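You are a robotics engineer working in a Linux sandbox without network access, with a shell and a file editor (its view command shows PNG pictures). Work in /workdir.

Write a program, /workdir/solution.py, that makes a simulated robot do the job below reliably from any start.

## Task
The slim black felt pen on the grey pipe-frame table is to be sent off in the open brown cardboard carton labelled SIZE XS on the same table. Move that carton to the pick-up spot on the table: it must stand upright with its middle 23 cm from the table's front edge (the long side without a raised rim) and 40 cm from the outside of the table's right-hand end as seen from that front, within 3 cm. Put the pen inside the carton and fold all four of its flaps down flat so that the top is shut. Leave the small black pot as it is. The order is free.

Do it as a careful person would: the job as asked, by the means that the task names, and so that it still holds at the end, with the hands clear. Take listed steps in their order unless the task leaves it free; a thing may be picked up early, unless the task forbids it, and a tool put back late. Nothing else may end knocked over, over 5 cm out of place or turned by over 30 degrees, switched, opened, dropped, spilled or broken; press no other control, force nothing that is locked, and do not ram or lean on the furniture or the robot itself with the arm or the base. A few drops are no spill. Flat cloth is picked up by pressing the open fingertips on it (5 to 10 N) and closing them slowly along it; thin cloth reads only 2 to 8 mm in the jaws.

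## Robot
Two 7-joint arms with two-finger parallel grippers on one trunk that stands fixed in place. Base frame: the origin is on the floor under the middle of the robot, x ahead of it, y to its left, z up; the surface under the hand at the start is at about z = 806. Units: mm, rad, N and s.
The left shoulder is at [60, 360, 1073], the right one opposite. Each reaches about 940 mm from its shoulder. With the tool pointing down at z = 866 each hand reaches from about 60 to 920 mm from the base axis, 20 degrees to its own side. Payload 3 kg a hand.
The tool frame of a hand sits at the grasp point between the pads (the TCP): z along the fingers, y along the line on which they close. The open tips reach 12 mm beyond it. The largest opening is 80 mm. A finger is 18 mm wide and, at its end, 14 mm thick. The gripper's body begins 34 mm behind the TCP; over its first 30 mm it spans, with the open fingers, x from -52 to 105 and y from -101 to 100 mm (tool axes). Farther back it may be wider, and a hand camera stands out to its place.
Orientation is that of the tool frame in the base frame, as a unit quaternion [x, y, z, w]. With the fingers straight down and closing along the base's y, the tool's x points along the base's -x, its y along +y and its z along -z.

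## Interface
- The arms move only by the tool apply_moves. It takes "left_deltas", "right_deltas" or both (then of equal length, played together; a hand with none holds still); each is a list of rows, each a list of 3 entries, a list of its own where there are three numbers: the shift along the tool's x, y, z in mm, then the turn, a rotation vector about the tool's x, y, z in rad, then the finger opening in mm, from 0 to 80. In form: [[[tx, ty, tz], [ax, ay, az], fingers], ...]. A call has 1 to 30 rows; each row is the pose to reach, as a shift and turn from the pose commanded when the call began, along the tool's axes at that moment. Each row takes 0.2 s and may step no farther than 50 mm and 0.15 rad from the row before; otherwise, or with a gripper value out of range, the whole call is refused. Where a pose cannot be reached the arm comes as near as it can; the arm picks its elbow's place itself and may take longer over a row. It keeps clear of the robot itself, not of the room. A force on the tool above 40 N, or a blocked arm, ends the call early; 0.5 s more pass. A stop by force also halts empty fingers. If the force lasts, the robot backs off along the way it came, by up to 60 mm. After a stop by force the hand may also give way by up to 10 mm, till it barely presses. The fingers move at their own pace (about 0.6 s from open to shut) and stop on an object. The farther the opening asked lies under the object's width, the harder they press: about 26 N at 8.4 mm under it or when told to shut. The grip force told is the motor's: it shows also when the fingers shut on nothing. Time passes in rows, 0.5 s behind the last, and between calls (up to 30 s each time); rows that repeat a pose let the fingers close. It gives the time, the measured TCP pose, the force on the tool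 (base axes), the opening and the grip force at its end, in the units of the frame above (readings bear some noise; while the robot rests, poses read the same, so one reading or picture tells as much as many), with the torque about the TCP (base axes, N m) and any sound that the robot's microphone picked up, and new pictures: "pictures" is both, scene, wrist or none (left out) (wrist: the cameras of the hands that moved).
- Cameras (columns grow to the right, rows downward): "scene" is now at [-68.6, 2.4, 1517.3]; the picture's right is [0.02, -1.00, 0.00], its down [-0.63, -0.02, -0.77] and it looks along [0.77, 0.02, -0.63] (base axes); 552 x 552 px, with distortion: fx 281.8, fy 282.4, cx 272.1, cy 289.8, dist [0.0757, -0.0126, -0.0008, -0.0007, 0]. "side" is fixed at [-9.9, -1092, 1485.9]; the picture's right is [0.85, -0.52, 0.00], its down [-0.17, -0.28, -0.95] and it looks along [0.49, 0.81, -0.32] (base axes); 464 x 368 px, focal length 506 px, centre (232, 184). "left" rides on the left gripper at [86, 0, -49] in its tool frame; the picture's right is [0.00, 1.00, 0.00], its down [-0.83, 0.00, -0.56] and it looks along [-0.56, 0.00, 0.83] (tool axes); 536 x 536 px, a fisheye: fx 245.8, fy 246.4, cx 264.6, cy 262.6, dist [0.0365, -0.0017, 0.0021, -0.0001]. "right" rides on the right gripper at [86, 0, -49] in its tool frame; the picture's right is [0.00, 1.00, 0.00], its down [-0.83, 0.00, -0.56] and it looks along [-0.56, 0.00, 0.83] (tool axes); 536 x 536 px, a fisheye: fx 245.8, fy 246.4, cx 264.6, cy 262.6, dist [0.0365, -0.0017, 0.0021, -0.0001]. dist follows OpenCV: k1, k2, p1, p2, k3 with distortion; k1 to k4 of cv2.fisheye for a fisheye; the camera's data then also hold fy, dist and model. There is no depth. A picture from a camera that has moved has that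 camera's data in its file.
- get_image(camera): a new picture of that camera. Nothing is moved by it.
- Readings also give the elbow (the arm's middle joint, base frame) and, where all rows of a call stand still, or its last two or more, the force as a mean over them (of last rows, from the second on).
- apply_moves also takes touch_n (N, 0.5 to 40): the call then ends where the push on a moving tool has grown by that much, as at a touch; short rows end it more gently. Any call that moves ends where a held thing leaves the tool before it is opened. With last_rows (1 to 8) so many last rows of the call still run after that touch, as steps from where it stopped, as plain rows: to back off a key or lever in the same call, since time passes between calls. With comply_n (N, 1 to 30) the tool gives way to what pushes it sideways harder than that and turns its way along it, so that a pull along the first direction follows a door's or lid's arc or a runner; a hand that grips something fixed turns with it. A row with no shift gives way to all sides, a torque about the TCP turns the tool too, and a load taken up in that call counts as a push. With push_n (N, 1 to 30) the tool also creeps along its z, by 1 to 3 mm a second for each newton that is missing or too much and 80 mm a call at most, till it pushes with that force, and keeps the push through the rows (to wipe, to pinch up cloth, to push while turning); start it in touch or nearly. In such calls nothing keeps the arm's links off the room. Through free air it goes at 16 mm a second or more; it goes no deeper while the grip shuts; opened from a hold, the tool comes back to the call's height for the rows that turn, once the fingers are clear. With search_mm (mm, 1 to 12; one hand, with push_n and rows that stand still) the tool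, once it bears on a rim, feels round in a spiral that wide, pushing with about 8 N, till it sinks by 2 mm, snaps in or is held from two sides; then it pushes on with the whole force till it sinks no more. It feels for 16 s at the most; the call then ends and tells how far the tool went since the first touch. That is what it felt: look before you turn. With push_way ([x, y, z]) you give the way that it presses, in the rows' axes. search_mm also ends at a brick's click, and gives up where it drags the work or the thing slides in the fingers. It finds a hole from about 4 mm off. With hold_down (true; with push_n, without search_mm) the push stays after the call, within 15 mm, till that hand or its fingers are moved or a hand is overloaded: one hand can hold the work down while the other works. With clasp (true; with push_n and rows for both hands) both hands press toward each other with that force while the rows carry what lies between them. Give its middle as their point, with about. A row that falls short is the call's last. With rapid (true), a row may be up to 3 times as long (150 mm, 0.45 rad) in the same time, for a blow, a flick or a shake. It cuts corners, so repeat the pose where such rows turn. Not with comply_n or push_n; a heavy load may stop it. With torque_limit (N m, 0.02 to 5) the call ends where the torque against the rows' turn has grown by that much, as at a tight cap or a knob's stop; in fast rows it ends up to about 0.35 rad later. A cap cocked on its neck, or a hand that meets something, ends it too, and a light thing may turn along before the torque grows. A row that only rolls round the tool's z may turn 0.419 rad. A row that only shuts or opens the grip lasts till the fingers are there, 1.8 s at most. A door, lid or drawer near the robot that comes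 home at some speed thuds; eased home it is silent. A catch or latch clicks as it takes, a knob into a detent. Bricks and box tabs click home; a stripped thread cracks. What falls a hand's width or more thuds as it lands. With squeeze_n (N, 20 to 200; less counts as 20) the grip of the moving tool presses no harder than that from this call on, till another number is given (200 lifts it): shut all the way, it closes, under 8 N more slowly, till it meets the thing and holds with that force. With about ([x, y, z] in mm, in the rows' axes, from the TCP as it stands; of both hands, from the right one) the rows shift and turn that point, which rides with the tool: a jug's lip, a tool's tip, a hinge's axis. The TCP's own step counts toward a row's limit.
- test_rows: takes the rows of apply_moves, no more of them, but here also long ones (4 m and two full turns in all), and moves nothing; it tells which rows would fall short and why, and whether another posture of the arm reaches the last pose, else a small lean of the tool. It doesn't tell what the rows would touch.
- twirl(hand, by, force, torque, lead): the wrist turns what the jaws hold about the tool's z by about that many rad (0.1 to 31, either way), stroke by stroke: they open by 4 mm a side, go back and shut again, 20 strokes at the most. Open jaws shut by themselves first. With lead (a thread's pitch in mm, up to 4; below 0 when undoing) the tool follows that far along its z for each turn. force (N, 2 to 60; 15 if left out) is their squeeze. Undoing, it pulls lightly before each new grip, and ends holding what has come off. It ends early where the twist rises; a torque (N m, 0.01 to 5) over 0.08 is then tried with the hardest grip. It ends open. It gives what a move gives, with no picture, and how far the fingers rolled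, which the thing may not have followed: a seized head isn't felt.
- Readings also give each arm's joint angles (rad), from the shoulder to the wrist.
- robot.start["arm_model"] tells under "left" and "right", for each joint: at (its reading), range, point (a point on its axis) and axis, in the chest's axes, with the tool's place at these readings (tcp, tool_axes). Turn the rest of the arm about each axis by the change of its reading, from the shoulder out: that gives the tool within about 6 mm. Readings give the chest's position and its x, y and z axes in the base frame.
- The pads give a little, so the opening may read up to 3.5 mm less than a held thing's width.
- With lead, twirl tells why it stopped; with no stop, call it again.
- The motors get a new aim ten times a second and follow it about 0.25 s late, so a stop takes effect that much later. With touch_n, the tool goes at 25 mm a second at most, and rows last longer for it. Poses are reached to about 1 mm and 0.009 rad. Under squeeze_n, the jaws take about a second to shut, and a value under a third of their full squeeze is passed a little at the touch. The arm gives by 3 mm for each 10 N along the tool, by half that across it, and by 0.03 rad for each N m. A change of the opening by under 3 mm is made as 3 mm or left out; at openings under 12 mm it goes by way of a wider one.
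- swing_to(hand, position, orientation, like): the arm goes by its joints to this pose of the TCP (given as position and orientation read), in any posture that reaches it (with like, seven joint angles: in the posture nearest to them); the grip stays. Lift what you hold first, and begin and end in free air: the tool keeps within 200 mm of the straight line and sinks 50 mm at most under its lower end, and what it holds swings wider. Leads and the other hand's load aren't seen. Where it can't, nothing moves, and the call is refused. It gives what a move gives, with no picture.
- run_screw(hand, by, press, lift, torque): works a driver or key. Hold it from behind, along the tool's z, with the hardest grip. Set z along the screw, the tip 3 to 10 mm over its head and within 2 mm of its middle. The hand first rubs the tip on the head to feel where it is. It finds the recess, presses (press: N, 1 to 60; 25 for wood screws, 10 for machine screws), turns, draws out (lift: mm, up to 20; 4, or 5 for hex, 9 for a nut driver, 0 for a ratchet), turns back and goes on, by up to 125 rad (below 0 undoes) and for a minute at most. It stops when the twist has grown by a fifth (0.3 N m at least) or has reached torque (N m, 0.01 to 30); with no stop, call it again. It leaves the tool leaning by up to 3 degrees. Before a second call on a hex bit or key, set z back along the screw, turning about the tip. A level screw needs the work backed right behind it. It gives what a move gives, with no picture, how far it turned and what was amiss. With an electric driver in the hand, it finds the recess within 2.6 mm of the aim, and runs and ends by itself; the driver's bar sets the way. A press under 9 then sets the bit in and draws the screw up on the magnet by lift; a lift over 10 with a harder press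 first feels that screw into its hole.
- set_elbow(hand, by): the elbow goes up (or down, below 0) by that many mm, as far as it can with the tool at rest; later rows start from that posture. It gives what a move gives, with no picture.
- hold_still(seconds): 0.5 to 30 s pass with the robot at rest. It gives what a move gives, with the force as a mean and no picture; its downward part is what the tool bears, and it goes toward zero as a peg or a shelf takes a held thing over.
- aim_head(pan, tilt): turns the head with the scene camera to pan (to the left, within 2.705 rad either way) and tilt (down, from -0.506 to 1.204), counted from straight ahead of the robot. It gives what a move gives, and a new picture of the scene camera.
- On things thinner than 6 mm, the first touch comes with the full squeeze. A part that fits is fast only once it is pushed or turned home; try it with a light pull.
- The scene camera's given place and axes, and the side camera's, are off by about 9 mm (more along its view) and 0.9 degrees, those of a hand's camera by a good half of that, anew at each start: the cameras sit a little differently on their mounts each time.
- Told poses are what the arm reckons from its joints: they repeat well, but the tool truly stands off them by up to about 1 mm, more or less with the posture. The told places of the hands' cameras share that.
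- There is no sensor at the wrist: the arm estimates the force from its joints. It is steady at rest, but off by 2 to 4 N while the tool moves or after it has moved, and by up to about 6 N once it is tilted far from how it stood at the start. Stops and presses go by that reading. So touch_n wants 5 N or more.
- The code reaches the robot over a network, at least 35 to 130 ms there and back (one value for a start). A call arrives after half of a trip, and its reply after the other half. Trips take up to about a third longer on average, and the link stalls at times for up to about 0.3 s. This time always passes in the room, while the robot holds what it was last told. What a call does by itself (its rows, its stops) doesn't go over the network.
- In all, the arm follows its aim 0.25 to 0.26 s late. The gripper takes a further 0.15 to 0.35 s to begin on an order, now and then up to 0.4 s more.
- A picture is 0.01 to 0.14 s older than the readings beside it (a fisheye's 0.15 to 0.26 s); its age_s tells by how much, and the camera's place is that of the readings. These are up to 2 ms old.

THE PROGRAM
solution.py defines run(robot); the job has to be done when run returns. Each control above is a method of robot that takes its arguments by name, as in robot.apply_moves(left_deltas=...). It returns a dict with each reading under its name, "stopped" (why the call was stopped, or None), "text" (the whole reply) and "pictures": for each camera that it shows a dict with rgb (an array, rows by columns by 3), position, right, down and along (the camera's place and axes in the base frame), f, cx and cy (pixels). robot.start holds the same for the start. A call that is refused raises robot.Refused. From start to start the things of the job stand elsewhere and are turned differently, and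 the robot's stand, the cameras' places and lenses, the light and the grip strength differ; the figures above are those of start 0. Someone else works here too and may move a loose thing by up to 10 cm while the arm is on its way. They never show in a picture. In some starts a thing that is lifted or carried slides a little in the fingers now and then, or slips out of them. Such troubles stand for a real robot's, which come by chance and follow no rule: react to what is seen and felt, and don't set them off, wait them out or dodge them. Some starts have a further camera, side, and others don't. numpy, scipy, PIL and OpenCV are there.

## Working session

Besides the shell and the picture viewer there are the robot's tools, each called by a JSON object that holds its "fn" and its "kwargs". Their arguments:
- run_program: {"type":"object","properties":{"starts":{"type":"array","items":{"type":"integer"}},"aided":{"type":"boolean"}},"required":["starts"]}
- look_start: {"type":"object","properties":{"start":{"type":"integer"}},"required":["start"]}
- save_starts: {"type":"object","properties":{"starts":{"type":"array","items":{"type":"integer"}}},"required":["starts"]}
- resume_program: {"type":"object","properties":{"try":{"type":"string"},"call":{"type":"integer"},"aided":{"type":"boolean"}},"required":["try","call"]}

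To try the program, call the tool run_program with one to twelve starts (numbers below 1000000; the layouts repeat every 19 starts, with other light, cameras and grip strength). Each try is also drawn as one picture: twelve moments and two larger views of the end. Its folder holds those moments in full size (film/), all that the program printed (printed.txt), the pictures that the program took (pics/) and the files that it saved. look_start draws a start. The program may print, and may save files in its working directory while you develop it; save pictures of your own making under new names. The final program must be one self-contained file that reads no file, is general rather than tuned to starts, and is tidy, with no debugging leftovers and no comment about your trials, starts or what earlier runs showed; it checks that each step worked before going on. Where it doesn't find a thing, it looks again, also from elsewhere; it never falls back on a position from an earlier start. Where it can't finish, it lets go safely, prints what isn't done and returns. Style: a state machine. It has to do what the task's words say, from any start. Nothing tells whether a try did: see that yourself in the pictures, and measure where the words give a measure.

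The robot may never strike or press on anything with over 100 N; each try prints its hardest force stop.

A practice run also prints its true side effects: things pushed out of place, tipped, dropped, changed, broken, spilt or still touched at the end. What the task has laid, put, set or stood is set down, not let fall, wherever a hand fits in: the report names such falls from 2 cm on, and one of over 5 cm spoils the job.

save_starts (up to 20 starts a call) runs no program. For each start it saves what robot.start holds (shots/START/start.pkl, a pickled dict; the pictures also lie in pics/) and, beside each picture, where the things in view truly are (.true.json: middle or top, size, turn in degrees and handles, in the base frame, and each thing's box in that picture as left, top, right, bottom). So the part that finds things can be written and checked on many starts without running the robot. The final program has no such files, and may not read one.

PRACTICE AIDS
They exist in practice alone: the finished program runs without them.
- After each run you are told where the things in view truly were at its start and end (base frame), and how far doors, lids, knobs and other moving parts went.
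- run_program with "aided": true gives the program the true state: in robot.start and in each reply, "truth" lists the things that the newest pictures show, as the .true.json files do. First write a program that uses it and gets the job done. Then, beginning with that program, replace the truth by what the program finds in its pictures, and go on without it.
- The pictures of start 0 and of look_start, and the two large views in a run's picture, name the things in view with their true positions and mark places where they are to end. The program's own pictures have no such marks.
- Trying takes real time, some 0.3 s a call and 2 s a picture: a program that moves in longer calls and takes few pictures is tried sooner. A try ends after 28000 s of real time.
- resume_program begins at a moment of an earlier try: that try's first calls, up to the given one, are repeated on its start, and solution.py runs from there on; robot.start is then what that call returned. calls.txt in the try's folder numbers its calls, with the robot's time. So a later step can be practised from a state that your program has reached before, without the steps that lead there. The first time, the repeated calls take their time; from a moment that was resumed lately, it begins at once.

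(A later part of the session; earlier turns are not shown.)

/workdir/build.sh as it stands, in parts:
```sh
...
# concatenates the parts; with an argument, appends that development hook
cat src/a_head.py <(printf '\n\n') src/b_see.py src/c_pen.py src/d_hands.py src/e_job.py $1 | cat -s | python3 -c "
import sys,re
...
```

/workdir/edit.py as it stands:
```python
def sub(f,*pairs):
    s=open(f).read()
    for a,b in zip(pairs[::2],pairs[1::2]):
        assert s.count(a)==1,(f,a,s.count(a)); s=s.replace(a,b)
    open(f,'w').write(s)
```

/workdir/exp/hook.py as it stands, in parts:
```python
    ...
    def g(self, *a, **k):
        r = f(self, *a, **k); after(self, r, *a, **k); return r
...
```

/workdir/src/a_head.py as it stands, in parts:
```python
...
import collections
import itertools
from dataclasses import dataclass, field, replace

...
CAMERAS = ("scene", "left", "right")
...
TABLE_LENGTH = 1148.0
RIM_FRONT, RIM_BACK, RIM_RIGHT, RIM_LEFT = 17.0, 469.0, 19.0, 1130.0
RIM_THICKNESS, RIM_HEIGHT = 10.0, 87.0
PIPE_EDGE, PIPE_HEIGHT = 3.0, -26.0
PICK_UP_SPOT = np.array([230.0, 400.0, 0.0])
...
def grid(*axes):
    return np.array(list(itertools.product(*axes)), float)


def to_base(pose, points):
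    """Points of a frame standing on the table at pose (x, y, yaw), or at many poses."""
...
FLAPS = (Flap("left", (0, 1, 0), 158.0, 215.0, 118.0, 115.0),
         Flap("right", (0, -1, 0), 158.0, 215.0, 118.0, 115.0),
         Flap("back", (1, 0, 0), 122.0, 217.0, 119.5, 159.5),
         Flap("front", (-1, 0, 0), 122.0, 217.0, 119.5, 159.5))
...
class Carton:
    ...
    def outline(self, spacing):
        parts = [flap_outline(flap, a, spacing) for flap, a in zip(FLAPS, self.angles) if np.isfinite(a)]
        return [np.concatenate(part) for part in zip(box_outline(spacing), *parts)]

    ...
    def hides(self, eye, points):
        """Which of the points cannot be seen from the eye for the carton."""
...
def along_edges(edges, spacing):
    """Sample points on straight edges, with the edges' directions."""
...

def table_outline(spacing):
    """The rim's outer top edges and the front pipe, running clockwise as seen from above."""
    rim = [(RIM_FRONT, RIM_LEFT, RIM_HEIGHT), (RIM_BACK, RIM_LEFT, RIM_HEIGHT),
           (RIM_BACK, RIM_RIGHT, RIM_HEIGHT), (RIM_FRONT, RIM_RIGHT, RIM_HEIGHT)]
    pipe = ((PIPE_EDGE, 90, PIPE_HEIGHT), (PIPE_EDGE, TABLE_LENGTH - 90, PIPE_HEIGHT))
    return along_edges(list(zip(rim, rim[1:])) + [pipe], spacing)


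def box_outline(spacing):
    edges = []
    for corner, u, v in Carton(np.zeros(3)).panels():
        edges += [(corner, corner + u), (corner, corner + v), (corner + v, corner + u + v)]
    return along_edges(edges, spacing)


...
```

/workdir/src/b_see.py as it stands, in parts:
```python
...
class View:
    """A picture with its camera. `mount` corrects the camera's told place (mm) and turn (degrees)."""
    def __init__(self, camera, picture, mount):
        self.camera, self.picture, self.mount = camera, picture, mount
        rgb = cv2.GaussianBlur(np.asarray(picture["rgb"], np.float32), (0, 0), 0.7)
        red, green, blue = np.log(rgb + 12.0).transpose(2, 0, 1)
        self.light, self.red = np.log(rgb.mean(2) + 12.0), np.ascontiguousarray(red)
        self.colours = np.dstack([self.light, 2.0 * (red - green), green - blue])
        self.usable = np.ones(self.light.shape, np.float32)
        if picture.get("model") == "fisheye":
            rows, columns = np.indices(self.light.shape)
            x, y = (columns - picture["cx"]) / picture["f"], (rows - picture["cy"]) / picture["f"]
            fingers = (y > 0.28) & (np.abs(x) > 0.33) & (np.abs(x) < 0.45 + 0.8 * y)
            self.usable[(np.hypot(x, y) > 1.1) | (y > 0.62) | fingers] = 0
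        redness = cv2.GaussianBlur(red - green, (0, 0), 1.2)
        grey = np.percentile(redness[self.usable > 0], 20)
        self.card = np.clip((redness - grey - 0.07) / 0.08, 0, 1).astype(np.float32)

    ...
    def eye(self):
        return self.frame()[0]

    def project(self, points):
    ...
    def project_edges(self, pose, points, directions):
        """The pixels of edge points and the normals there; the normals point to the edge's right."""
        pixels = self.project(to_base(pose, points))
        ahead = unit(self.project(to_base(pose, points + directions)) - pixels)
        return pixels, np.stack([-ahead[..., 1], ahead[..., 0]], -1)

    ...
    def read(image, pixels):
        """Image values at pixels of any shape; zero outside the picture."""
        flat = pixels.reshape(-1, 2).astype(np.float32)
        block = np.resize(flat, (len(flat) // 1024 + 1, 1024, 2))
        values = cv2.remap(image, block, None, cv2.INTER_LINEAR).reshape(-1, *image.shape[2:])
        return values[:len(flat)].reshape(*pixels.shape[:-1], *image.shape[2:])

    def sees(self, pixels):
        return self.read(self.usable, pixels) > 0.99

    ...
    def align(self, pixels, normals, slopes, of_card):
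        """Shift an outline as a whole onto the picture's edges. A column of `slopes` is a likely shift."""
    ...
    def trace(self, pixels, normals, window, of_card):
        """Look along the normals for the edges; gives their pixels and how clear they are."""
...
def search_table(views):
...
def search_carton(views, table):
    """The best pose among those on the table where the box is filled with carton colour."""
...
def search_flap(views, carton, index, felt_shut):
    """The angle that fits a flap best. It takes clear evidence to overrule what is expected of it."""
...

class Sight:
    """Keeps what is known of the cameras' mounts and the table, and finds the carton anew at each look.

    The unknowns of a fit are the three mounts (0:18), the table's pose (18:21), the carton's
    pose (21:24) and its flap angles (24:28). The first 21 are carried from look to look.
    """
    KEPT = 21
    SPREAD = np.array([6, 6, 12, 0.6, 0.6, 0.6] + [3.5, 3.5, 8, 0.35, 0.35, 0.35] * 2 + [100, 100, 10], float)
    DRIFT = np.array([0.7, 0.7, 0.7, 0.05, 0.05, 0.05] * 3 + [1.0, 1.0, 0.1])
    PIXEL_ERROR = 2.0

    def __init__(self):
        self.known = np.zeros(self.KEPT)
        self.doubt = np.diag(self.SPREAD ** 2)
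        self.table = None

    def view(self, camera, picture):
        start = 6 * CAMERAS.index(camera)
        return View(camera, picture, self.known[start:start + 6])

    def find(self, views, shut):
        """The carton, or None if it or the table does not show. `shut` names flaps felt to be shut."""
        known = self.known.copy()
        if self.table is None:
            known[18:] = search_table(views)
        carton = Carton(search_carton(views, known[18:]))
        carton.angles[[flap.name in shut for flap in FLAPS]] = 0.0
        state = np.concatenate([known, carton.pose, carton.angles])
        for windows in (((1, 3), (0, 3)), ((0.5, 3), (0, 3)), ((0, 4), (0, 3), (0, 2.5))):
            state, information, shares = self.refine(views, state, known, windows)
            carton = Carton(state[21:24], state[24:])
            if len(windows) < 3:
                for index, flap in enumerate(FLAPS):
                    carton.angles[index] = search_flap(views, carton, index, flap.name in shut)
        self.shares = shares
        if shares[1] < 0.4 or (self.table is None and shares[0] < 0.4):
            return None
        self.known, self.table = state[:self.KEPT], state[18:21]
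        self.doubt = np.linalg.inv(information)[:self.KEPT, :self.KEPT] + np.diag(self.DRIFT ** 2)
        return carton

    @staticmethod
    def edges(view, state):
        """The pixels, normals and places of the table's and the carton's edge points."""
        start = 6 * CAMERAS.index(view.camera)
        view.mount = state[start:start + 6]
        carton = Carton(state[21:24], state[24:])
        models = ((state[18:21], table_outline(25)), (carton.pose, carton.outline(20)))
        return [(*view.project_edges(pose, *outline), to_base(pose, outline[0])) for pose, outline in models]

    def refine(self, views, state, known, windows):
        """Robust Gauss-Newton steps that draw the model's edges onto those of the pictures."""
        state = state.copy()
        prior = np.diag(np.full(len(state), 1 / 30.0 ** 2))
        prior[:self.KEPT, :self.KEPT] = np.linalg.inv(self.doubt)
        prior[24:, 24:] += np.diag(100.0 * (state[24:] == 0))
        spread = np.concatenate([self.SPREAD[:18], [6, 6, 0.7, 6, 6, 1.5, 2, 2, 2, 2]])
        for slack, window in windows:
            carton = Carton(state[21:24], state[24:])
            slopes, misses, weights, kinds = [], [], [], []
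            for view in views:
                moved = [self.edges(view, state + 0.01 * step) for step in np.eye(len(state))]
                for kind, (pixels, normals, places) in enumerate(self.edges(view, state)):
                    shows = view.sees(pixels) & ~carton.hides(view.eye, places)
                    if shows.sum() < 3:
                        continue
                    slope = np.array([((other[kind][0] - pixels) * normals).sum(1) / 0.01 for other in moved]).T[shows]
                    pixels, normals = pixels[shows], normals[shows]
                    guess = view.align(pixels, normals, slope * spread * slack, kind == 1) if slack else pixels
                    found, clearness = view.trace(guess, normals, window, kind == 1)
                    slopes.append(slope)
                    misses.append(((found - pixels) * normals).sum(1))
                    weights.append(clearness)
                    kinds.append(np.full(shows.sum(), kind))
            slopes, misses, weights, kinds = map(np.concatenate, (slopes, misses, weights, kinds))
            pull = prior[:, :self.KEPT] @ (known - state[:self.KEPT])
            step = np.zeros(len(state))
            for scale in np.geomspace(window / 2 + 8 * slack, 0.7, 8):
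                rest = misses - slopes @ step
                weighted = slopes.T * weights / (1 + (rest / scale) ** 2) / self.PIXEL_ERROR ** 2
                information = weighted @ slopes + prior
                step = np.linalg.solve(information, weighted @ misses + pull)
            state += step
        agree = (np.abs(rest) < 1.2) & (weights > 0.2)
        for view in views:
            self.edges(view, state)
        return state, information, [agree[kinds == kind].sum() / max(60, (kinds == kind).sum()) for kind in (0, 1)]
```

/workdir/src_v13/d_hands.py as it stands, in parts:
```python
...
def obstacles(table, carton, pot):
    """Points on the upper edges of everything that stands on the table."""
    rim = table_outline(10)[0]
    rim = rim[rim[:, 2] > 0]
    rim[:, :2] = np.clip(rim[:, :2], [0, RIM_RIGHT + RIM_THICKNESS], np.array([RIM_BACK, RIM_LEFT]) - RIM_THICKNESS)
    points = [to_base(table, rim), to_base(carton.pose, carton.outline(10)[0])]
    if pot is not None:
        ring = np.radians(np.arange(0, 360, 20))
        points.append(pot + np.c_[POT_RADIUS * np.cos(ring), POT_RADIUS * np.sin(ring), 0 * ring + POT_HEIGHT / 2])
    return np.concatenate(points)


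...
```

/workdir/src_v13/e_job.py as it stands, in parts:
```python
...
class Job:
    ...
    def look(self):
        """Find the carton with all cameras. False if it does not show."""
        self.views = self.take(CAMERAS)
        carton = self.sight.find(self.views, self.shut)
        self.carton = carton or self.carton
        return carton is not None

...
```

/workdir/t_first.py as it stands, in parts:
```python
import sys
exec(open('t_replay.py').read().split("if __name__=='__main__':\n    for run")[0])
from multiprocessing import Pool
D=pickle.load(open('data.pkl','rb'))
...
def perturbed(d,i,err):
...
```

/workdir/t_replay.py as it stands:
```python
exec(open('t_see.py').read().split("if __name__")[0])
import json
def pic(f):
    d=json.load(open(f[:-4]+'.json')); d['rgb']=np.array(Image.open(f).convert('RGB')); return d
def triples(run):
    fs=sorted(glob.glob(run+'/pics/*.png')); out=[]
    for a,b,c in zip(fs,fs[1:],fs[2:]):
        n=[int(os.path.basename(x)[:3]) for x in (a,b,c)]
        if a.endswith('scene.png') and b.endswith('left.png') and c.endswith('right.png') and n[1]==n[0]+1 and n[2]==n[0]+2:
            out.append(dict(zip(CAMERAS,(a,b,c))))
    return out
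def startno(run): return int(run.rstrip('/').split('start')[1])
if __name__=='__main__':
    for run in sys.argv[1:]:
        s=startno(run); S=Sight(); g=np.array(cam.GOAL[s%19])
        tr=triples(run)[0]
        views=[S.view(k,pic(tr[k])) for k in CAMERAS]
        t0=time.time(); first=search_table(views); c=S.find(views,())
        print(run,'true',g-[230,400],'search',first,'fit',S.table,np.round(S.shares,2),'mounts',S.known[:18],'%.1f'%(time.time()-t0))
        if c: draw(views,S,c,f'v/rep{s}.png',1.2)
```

View /workdir/v/tmp.png

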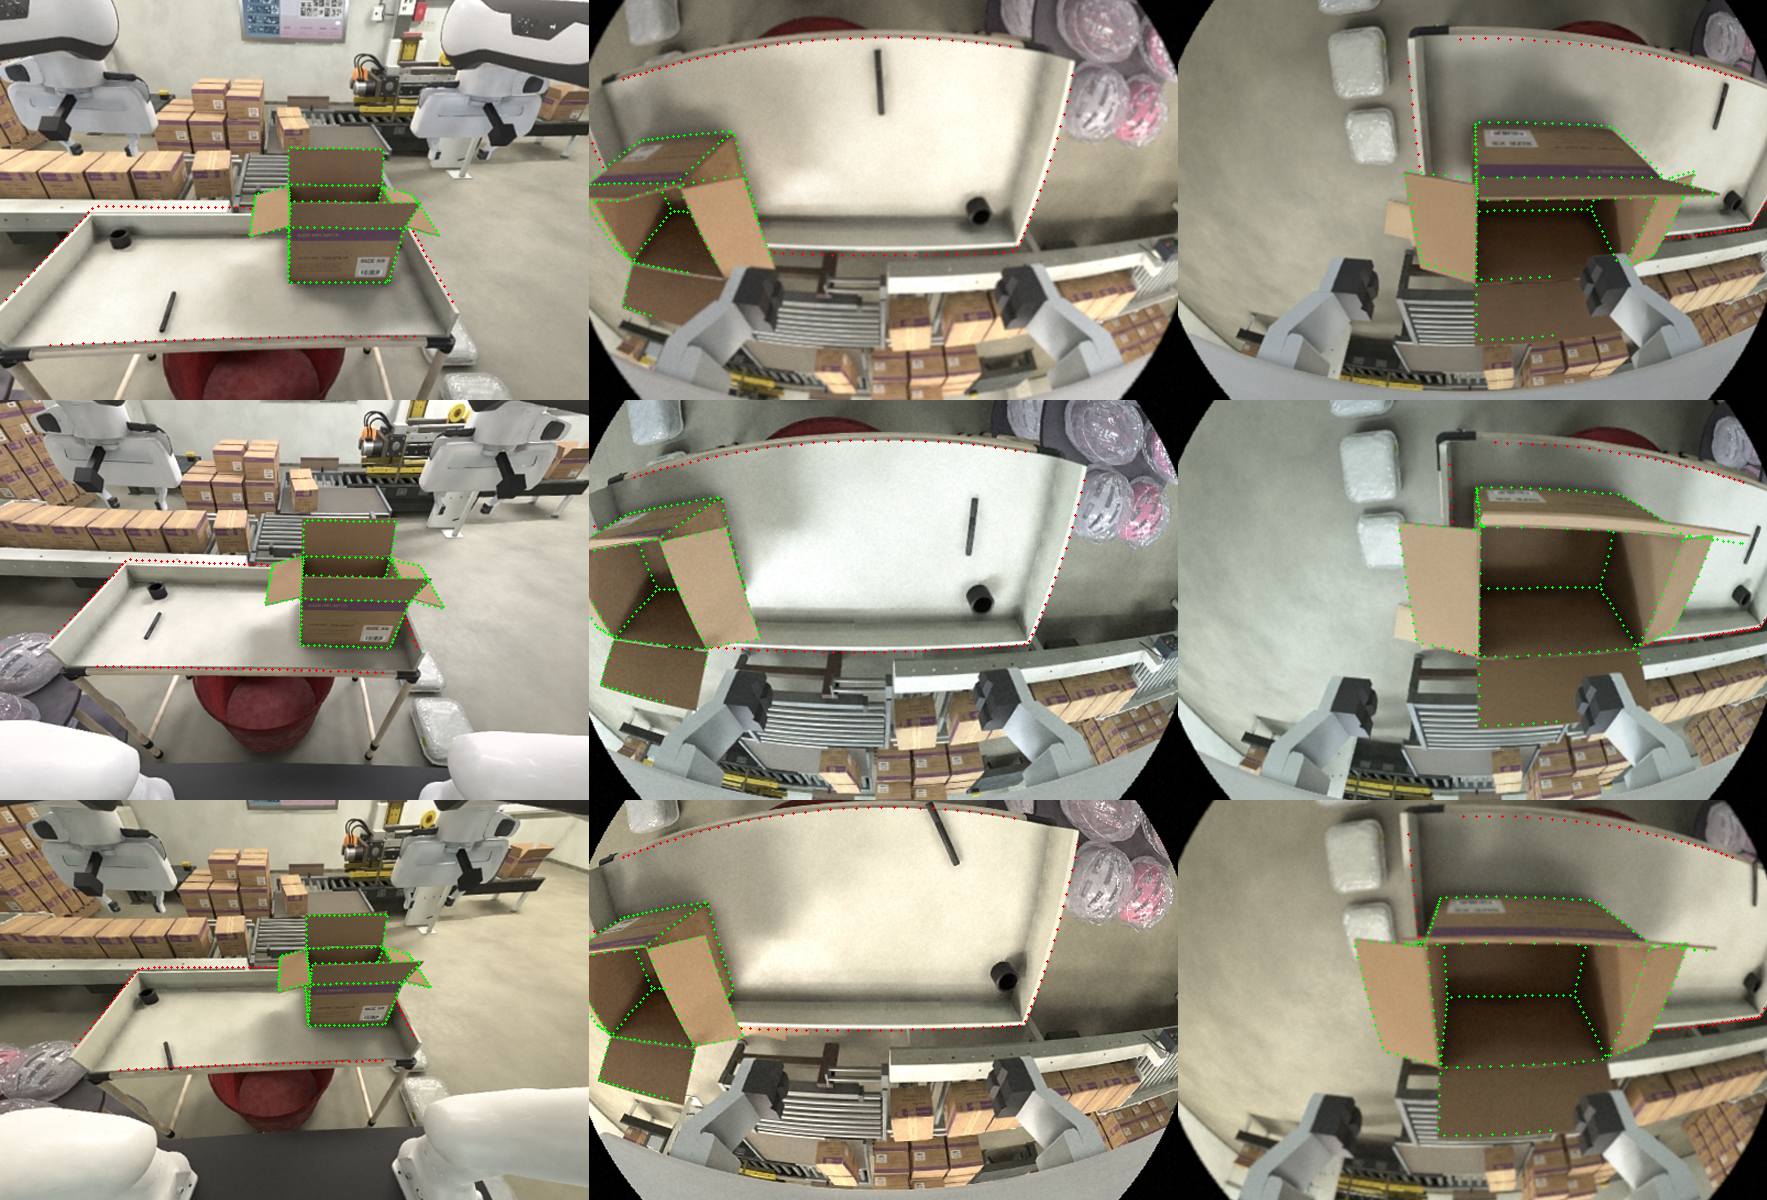

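```bash
cd /workdir && cat > t_prof.py <<'EOF'
exec(open('t_first.py').read().split("if __name__=='__main__':\n    cv2")[0])
import matplotlib; matplotlib.use('Agg'); import matplotlib.pyplot as plt
off=np.arange(-35,35.1,1.0)
edges={'front z0':(np.array([17,0,0.]),np.array([1,0,0]),np.array([0,1,0]),np.arange(100,1050,25)),
 'back z87':(np.array([469,0,87.]),np.array([-1,0,0]),np.array([0,1,0]),np.arange(40,1110,25)),
 'left z87':(np.array([0,1130,87.]),np.array([0,-1,0]),np.array([1,0,0]),np.arange(40,450,20)),
 'right z87':(np.array([0,19,87.]),np.array([0,1,0]),np.array([1,0,0]),np.arange(40,450,20))}
fig,ax=plt.subplots(4,3,figsize=(15,11))
for d in D:
    P=perturbed(d,0,np.zeros(18)); g=np.array(cam.GOAL[d['start']%19]); tp=np.r_[g-[230,400],0]
    c=Carton(*d['cartons'][0])
    for j,k in enumerate(CAMERAS):
        v=View(k,P[k],np.zeros(6))
        for i,(n,(o,inn,al,ts)) in enumerate(edges.items()):
            pl=to_base(tp,o+ts[:,None,None]*al+off[:,None]*inn); px=v.project(pl)
            ok=(v.sees(px)&~c.hides(v.eye,pl)).all(1)
            if ok.sum()<4: continue
            L=v.read(v.light,px)[ok].mean(0); ax[i,j].plot(off,L-L[35],lw=.7); ax[i,j].set_title(f'{k} {n} (+ = inward)'); ax[i,j].grid(True)
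plt.tight_layout(); plt.savefig('v/tmp.png',dpi=90)
EOF
python3 t_prof.py
```

```text
Traceback (most recent call last):
  File "/workdir/t_prof.py", line 2, in <module>
    import matplotlib; matplotlib.use('Agg'); import matplotlib.pyplot as plt
    ^^^^^^^^^^^^^^^^^
ModuleNotFoundError: No module named 'matplotlib'
```

View /workdir/v/tmp.png

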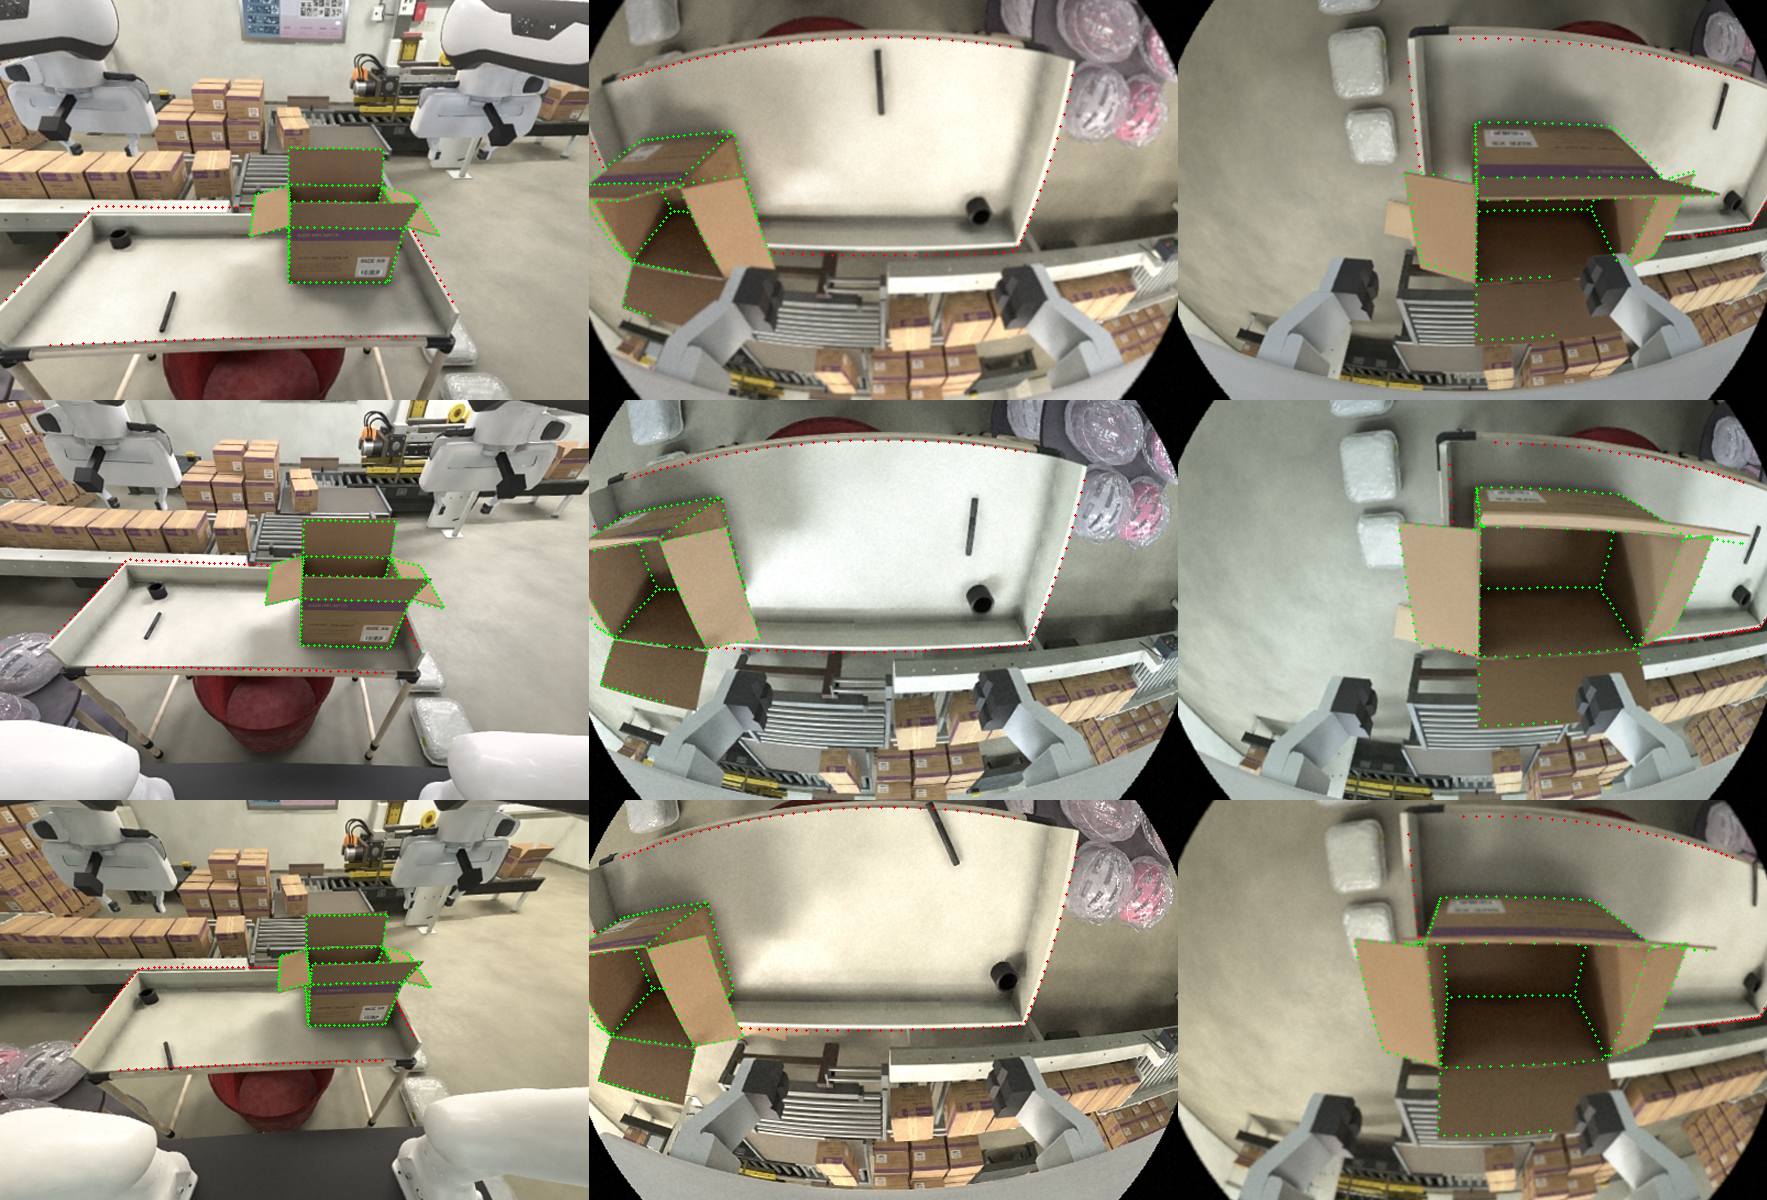

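```bash
cd /workdir && python3 - <<'EOF'
s=open('t_prof.py').read()
s=s.replace("import matplotlib; matplotlib.use('Agg'); import matplotlib.pyplot as plt\n","")
s=s.replace("fig,ax=plt.subplots(4,3,figsize=(15,11))","""W,H=420,230; im=np.full((4*H,3*W,3),255,np.uint8)
for i in range(4):
    for j in range(3):
        for x in range(-30,31,10): cv2.line(im,(j*W+W//2+int(x*5.6),i*H+20),(j*W+W//2+int(x*5.6),i*H+H-5),(200,200,200) if x else (0,0,0),1)
        cv2.putText(im,CAMERAS[j]+' '+list(edges)[i],(j*W+10,i*H+15),0,.5,(0,0,0))""")
s=s.replace("ax[i,j].plot(off,L-L[35],lw=.7); ax[i,j].set_title(f'{k} {n} (+ = inward)'); ax[i,j].grid(True)","cv2.polylines(im,[np.c_[j*W+W//2+off*5.6,i*H+60-(L-L[40])*110].astype(np.int32)],False,(200,0,0) if g[0]>600 else (0,0,220),1,cv2.LINE_AA)")
s=s.replace("plt.tight_layout(); plt.savefig('v/tmp.png',dpi=90)","Image.fromarray(im).save('v/prof.png')")
open('t_prof.py','w').write(s)
EOF
python3 t_prof.py
```

```text
(no output)
```

View /workdir/v/prof.png

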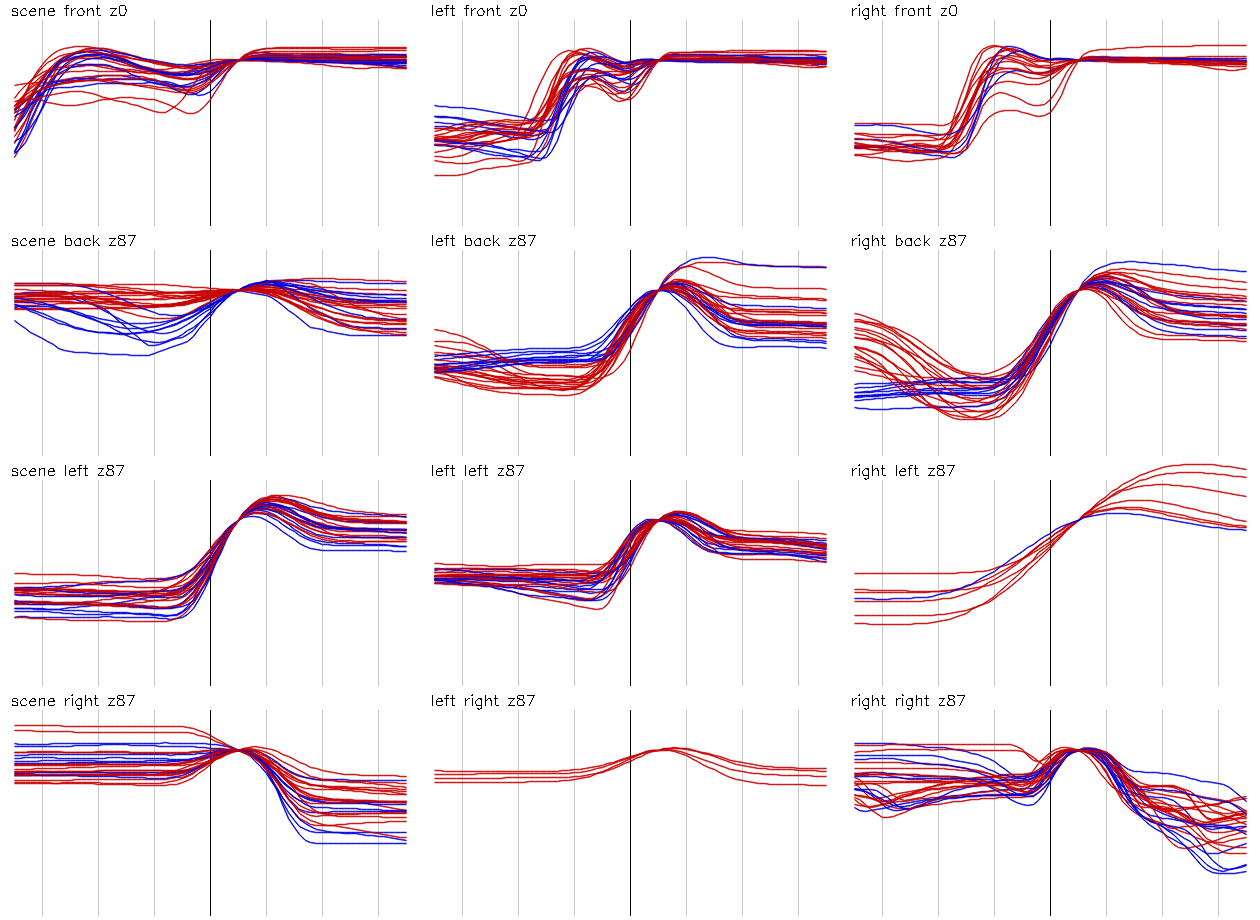

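```bash
cd /workdir && python3 - <<'EOF'
from edit import sub
sub('src/a_head.py','''    """The rim's outer top edges and the front pipe, running clockwise as seen from above."""
    rim = [(RIM_FRONT, RIM_LEFT, RIM_HEIGHT), (RIM_BACK, RIM_LEFT, RIM_HEIGHT),
           (RIM_BACK, RIM_RIGHT, RIM_HEIGHT), (RIM_FRONT, RIM_RIGHT, RIM_HEIGHT)]
    pipe = ((PIPE_EDGE, 90, PIPE_HEIGHT), (PIPE_EDGE, TABLE_LENGTH - 90, PIPE_HEIGHT))
    return along_edges(list(zip(rim, rim[1:])) + [pipe], spacing)
''','''    """The edges of the rim's top, the tray's front and the front pipe. Each has its bright side on its right."""
    outer = np.array([(RIM_FRONT, RIM_LEFT, RIM_HEIGHT), (RIM_BACK, RIM_LEFT, RIM_HEIGHT),
                      (RIM_BACK, RIM_RIGHT, RIM_HEIGHT), (RIM_FRONT, RIM_RIGHT, RIM_HEIGHT)])
    inner = outer + RIM_THICKNESS * np.array([(0, -1, 0), (-1, -1, 0), (-1, 1, 0), (0, 1, 0)])
    fronts = [((x, 90, z), (x, TABLE_LENGTH - 90, z)) for x, z in (TRAY_EDGE, PIPE_EDGE)]
    return along_edges([*zip(outer, outer[1:]), *zip(inner[1:], inner), *fronts], spacing)
''','''PIPE_EDGE, PIPE_HEIGHT = 3.0, -26.0''','''TRAY_EDGE, PIPE_EDGE = (19.5, 0.0), (3.0, -26.0)''','RIM_THICKNESS, RIM_HEIGHT = 10.0','RIM_THICKNESS, RIM_HEIGHT = 12.5')
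EOF
export OMP_NUM_THREADS=1 OPENBLAS_NUM_THREADS=1; timeout 570 python3 t_first.py 0 156
```

```text
14 43 [-8.4 -5.  21.1 -2.8 -0.1 22.7] [0.59, 0.49]
87 40 [-13.    0.3 -12.2  -0.8  -0.4   3. ] [0.6, 0.73]
91 45 [-10.4  -3.8   9.1  -0.4   0.9  19.3] [0.52, 0.49]
143 45 [ 0.5  3.2  0.8  0.4 -0.  13.9] [0.6, 0.65]
n 156 none 0 bad 4 mean [-0.5 -1.3 -1.3 -0.8 -0.1  2.5] std [4.  3.2 4.2 2.9 0.3 2.6] max [13.   9.2 21.1  7.9  0.9 22.7] t 2.8
shares of good: min [0.59, 0.63] 5% [0.61, 0.68]
```

```bash
cd /workdir && export OMP_NUM_THREADS=1 OPENBLAS_NUM_THREADS=1; python3 t_first.py show 14 91 143 | cut -c1-250; python3 - <<'EOF'
from PIL import Image
import numpy as np
ims=[Image.open(f'/workdir/v/first{n}.png') for n in (14,91)]
out=np.vstack([np.array(i)[80:500] for i in ims]); Image.fromarray(out).save('/workdir/v/tmp2.png')
EOF
```

```text
[  4.8  -6.8 -21.7  -2.   -0.2   0.9   0.1   2.1   9.4  -0.4   1.1  -0.4   1.5  11.   -1.1   0.   -0.2   0.1] 
 [   2.9   -0.2  -11.    -1.    -0.2   -0.5    2.    -0.2    8.4   -0.2    0.5    0.    -1.     1.1   -9.9   -0.3   -0.3    0.3  337.3 -502.5   -0.6]
(14, 43, array([-8.4, -5. , 21.1, -2.8, -0.1, 22.7]), [np.float64(0.5872689938398358), np.float64(0.49471830985915494)], 3.3210039138793945)
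[  0.8   5.  -18.1  -0.4   0.4  -0.1  -1.2  -1.   -5.7  -0.2   0.3   0.3   0.3   5.7  -7.7   0.2   0.4   0.7] 
 [   3.3    4.3  -25.3   -0.7    0.4   -0.2    0.6    0.5   -1.4    0.1   -0.    -0.4    0.4    3.    -0.7   -0.2   -0.2    0.3  388.5 -503.1   -0.2]
(91, 45, array([-10.4,  -3.8,   9.1,  -0.4,   0.9,  19.3]), [np.float64(0.518), np.float64(0.49107142857142855)], 3.190213680267334)
[ -7.7   9.7   0.7   0.3  -1.1  -0.1  -0.5   6.5  -9.8   0.   -0.8  -0.1  -3.1  -4.1 -22.2   0.4   0.2  -0.3] 
 [  -4.5    0.7    1.7   -0.2   -1.3    0.     0.4    3.6  -10.3   -0.1   -0.7   -0.2   -1.9   -2.1   -2.1    0.1   -0.1   -0.3  400.6 -496.8    0. ]
(143, 45, array([ 0.5,  3.2,  0.8,  0.4, -0. , 13.9]), [np.float64(0.6048387096774194), np.float64(0.6453900709219859)], 3.1998298168182373)
```

View /workdir/v/tmp2.png

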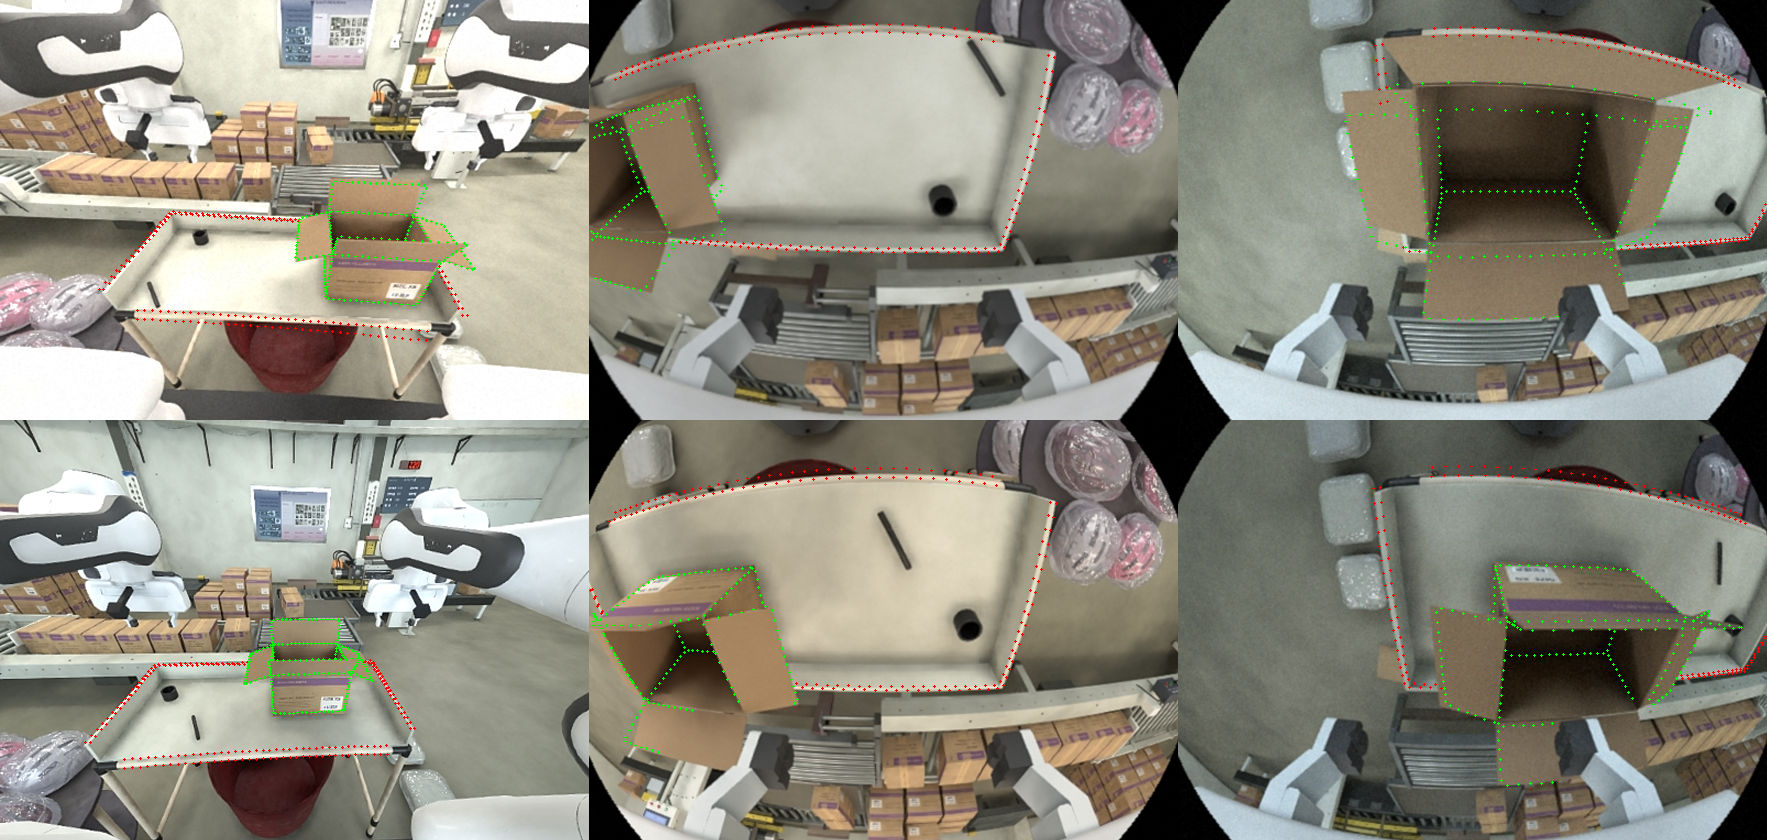

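```bash
cd /workdir && python3 - <<'EOF'
s=open('src/b_see.py').read()
i=s.index('class Sight:')
s=s[:i]+'''class Sight:
    """Keeps what is known of the cameras' mounts and the table, and finds the carton anew at each look.

    The unknowns of a fit are the three mounts (0:18), the table's pose (18:21), the carton's
    pose (21:24) and its flap angles (24:28). The first 21 are carried from look to look.
    """
    KEPT = 21
    MOUNT_ERROR = [6, 6, 12, 0.6, 0.6, 0.6] + [3.5, 3.5, 8, 0.35, 0.35, 0.35] * 2
    GUESS_ERROR = np.array(MOUNT_ERROR + [6, 6, 0.7] + [6, 6, 1.5] + [2] * 4)
    DRIFT = np.array([0.7, 0.7, 0.7, 0.05, 0.05, 0.05] * 3 + [1.0, 1.0, 0.1])
    PIXEL_ERROR = 2.0

    def __init__(self):
        self.known = np.zeros(self.KEPT)
        self.doubt = np.diag(np.square(self.MOUNT_ERROR + [100, 100, 10]))
        self.table = None

    def view(self, camera, picture):
        start = 6 * CAMERAS.index(camera)
        return View(camera, picture, self.known[start:start + 6])

    def find(self, views, shut):
        """The carton, or None if it or the table does not show. `shut` names flaps felt to be shut."""
        if self.table is None:
            self.known[18:] = search_table(views)
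        fits = [self.fit(views, shut, self.known, 1.0 if self.table is None else 0.4)]
        while len(fits) < 3 and (fits[-1].shares.min() < 0.6 or (self.table is None and len(fits) < 2)):
            fits.append(self.fit(views, shut, fits[-1].state[:self.KEPT], 1.0))
        best = max(fits, key=lambda fit: fit.shares.sum())
        self.shares = best.shares
        if best.shares[1] < 0.4 or (self.table is None and best.shares[0] < 0.4):
            return None
        self.known, self.table = best.state[:self.KEPT], best.state[18:21]
        self.doubt = np.linalg.inv(best.information)[:self.KEPT, :self.KEPT] + np.diag(self.DRIFT ** 2)
        for view in views:
            view.mount = self.known[view.unknowns]
        return Carton(best.state[21:24], best.state[24:])

    def fit(self, views, shut, guess, slack):
        for view in views:
            view.mount = guess[view.unknowns]
        carton = Carton(search_carton(views, guess[18:]))
        carton.angles[[flap.name in shut for flap in FLAPS]] = 0.0
        state = np.concatenate([guess, carton.pose, carton.angles])
        for share in (1.0, 0.5):
            state = self.refine(views, self.refine(views, state, 3, share * slack).state, 3).state
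            for index, flap in enumerate(FLAPS):
                state[24 + index] = search_flap(views, Carton(state[21:24], state[24:]), index, flap.name in shut)
        for window in (4, 3):
            state = self.refine(views, state, window).state
        return self.refine(views, state, 2.5)

    @staticmethod
    def edges(view, state):
        """The pixels, normals and places of the table's and the carton's edge points."""
        view.mount = state[view.unknowns]
        carton = Carton(state[21:24], state[24:])
        models = ((state[18:21], table_outline(25)), (carton.pose, carton.outline(20)))
        return [(*view.project_edges(pose, *outline), to_base(pose, outline[0])) for pose, outline in models]

    def measure(self, view, state, window, slack):
        """For the edge points in view: their pixels' slopes, their misses, their clearness and their kind."""
        carton = Carton(state[21:24], state[24:])
        moved = [self.edges(view, state + 0.01 * step) for step in np.eye(len(state))]
        for kind, (pixels, normals, places) in enumerate(self.edges(view, state)):
            shows = view.sees(pixels) & ~carton.hides(view.eye, places)
            if shows.any():
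                slopes = np.array([((other[kind][0] - pixels) * normals).sum(1) / 0.01 for other in moved]).T[shows]
                pixels, normals = pixels[shows], normals[shows]
                guess = view.align(pixels, normals, slopes * self.GUESS_ERROR * slack, kind) if slack else pixels
                found, clearness = view.trace(guess, normals, window, kind)
                yield slopes, ((found - pixels) * normals).sum(1), clearness, np.full(len(pixels), kind)

    def refine(self, views, state, window, slack=0.0):
        """A robust Gauss-Newton step that draws the model's edges onto those of the pictures."""
        prior = np.diag(np.full(len(state), 1 / 30.0 ** 2))
        prior[:self.KEPT, :self.KEPT] = np.linalg.inv(self.doubt)
        prior[24:, 24:] += np.diag(100.0 * (state[24:] == 0))
        pull = prior[:, :self.KEPT] @ (self.known - state[:self.KEPT])
        parts = [part for view in views for part in self.measure(view, state, window, slack)]
        slopes, misses, weights, kinds = map(np.concatenate, zip(*parts))
        step = np.zeros(len(state))
        for scale in np.geomspace(window / 2 + 8 * slack, 0.7, 8):
            rest = misses - slopes @ step
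            weighted = slopes.T * weights / (1 + (rest / scale) ** 2) / self.PIXEL_ERROR ** 2
            information = weighted @ slopes + prior
            step = np.linalg.solve(information, weighted @ misses + pull)
        for view in views:
            view.mount = (state + step)[view.unknowns]
        agree = (np.abs(rest) < 1.2) & (weights > 0.2)
        shares = [agree[kinds == kind].sum() / max(60, (kinds == kind).sum()) for kind in (0, 1)]
        return Fit(state + step, information, np.array(shares))
'''
s=s.replace('class Sight:','Fit = collections.namedtuple("Fit", "state information shares")\n\n\nclass Sight:')
s=s.replace('''        self.camera, self.picture, self.mount = camera, picture, mount
''','''        self.camera, self.picture, self.mount = camera, picture, mount
        self.unknowns = 6 * CAMERAS.index(camera) + np.arange(6)
''')
open('src/b_see.py','w').write(s)
from edit import sub
sub('src/a_head.py','import itertools\n','import functools\nimport itertools\n','def table_outline(','@functools.lru_cache(maxsize=None)\ndef table_outline(','def box_outline(','@functools.lru_cache(maxsize=None)\ndef box_outline(')
sub('src/d_hands.py','''    rim = table_outline(10)[0]
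    rim = rim[rim[:, 2] > 0]
    rim[:, :2] = np.clip(rim[:, :2], [0, RIM_RIGHT + RIM_THICKNESS], np.array([RIM_BACK, RIM_LEFT]) - RIM_THICKNESS)
    points = [to_base(table, rim), ''','''    edges = table_outline(10)[0]
    points = [to_base(table, edges[edges[:, 2] > 0]), ''')
EOF
export OMP_NUM_THREADS=1 OPENBLAS_NUM_THREADS=1; timeout 575 python3 t_first.py 0 156
```

```text
87 40 [-13.    0.3 -12.2  -0.8  -0.4   3. ] [0.6, 0.73]
91 45 [-10.7  -3.    1.8  -0.2  -0.    1.3] [0.51, 0.72]
143 45 [ 0.5  3.2  0.8  0.4 -0.  13.9] [0.6, 0.65]
n 156 none 0 bad 3 mean [-0.5 -1.3 -1.6 -0.8 -0.1  2.1] std [4.  3.2 3.8 2.9 0.3 1.3] max [13.   9.2 12.2  7.9  0.7 13.9] t 3.7
shares of good: min [0.6, 0.64] 5% [0.61, 0.7]
```

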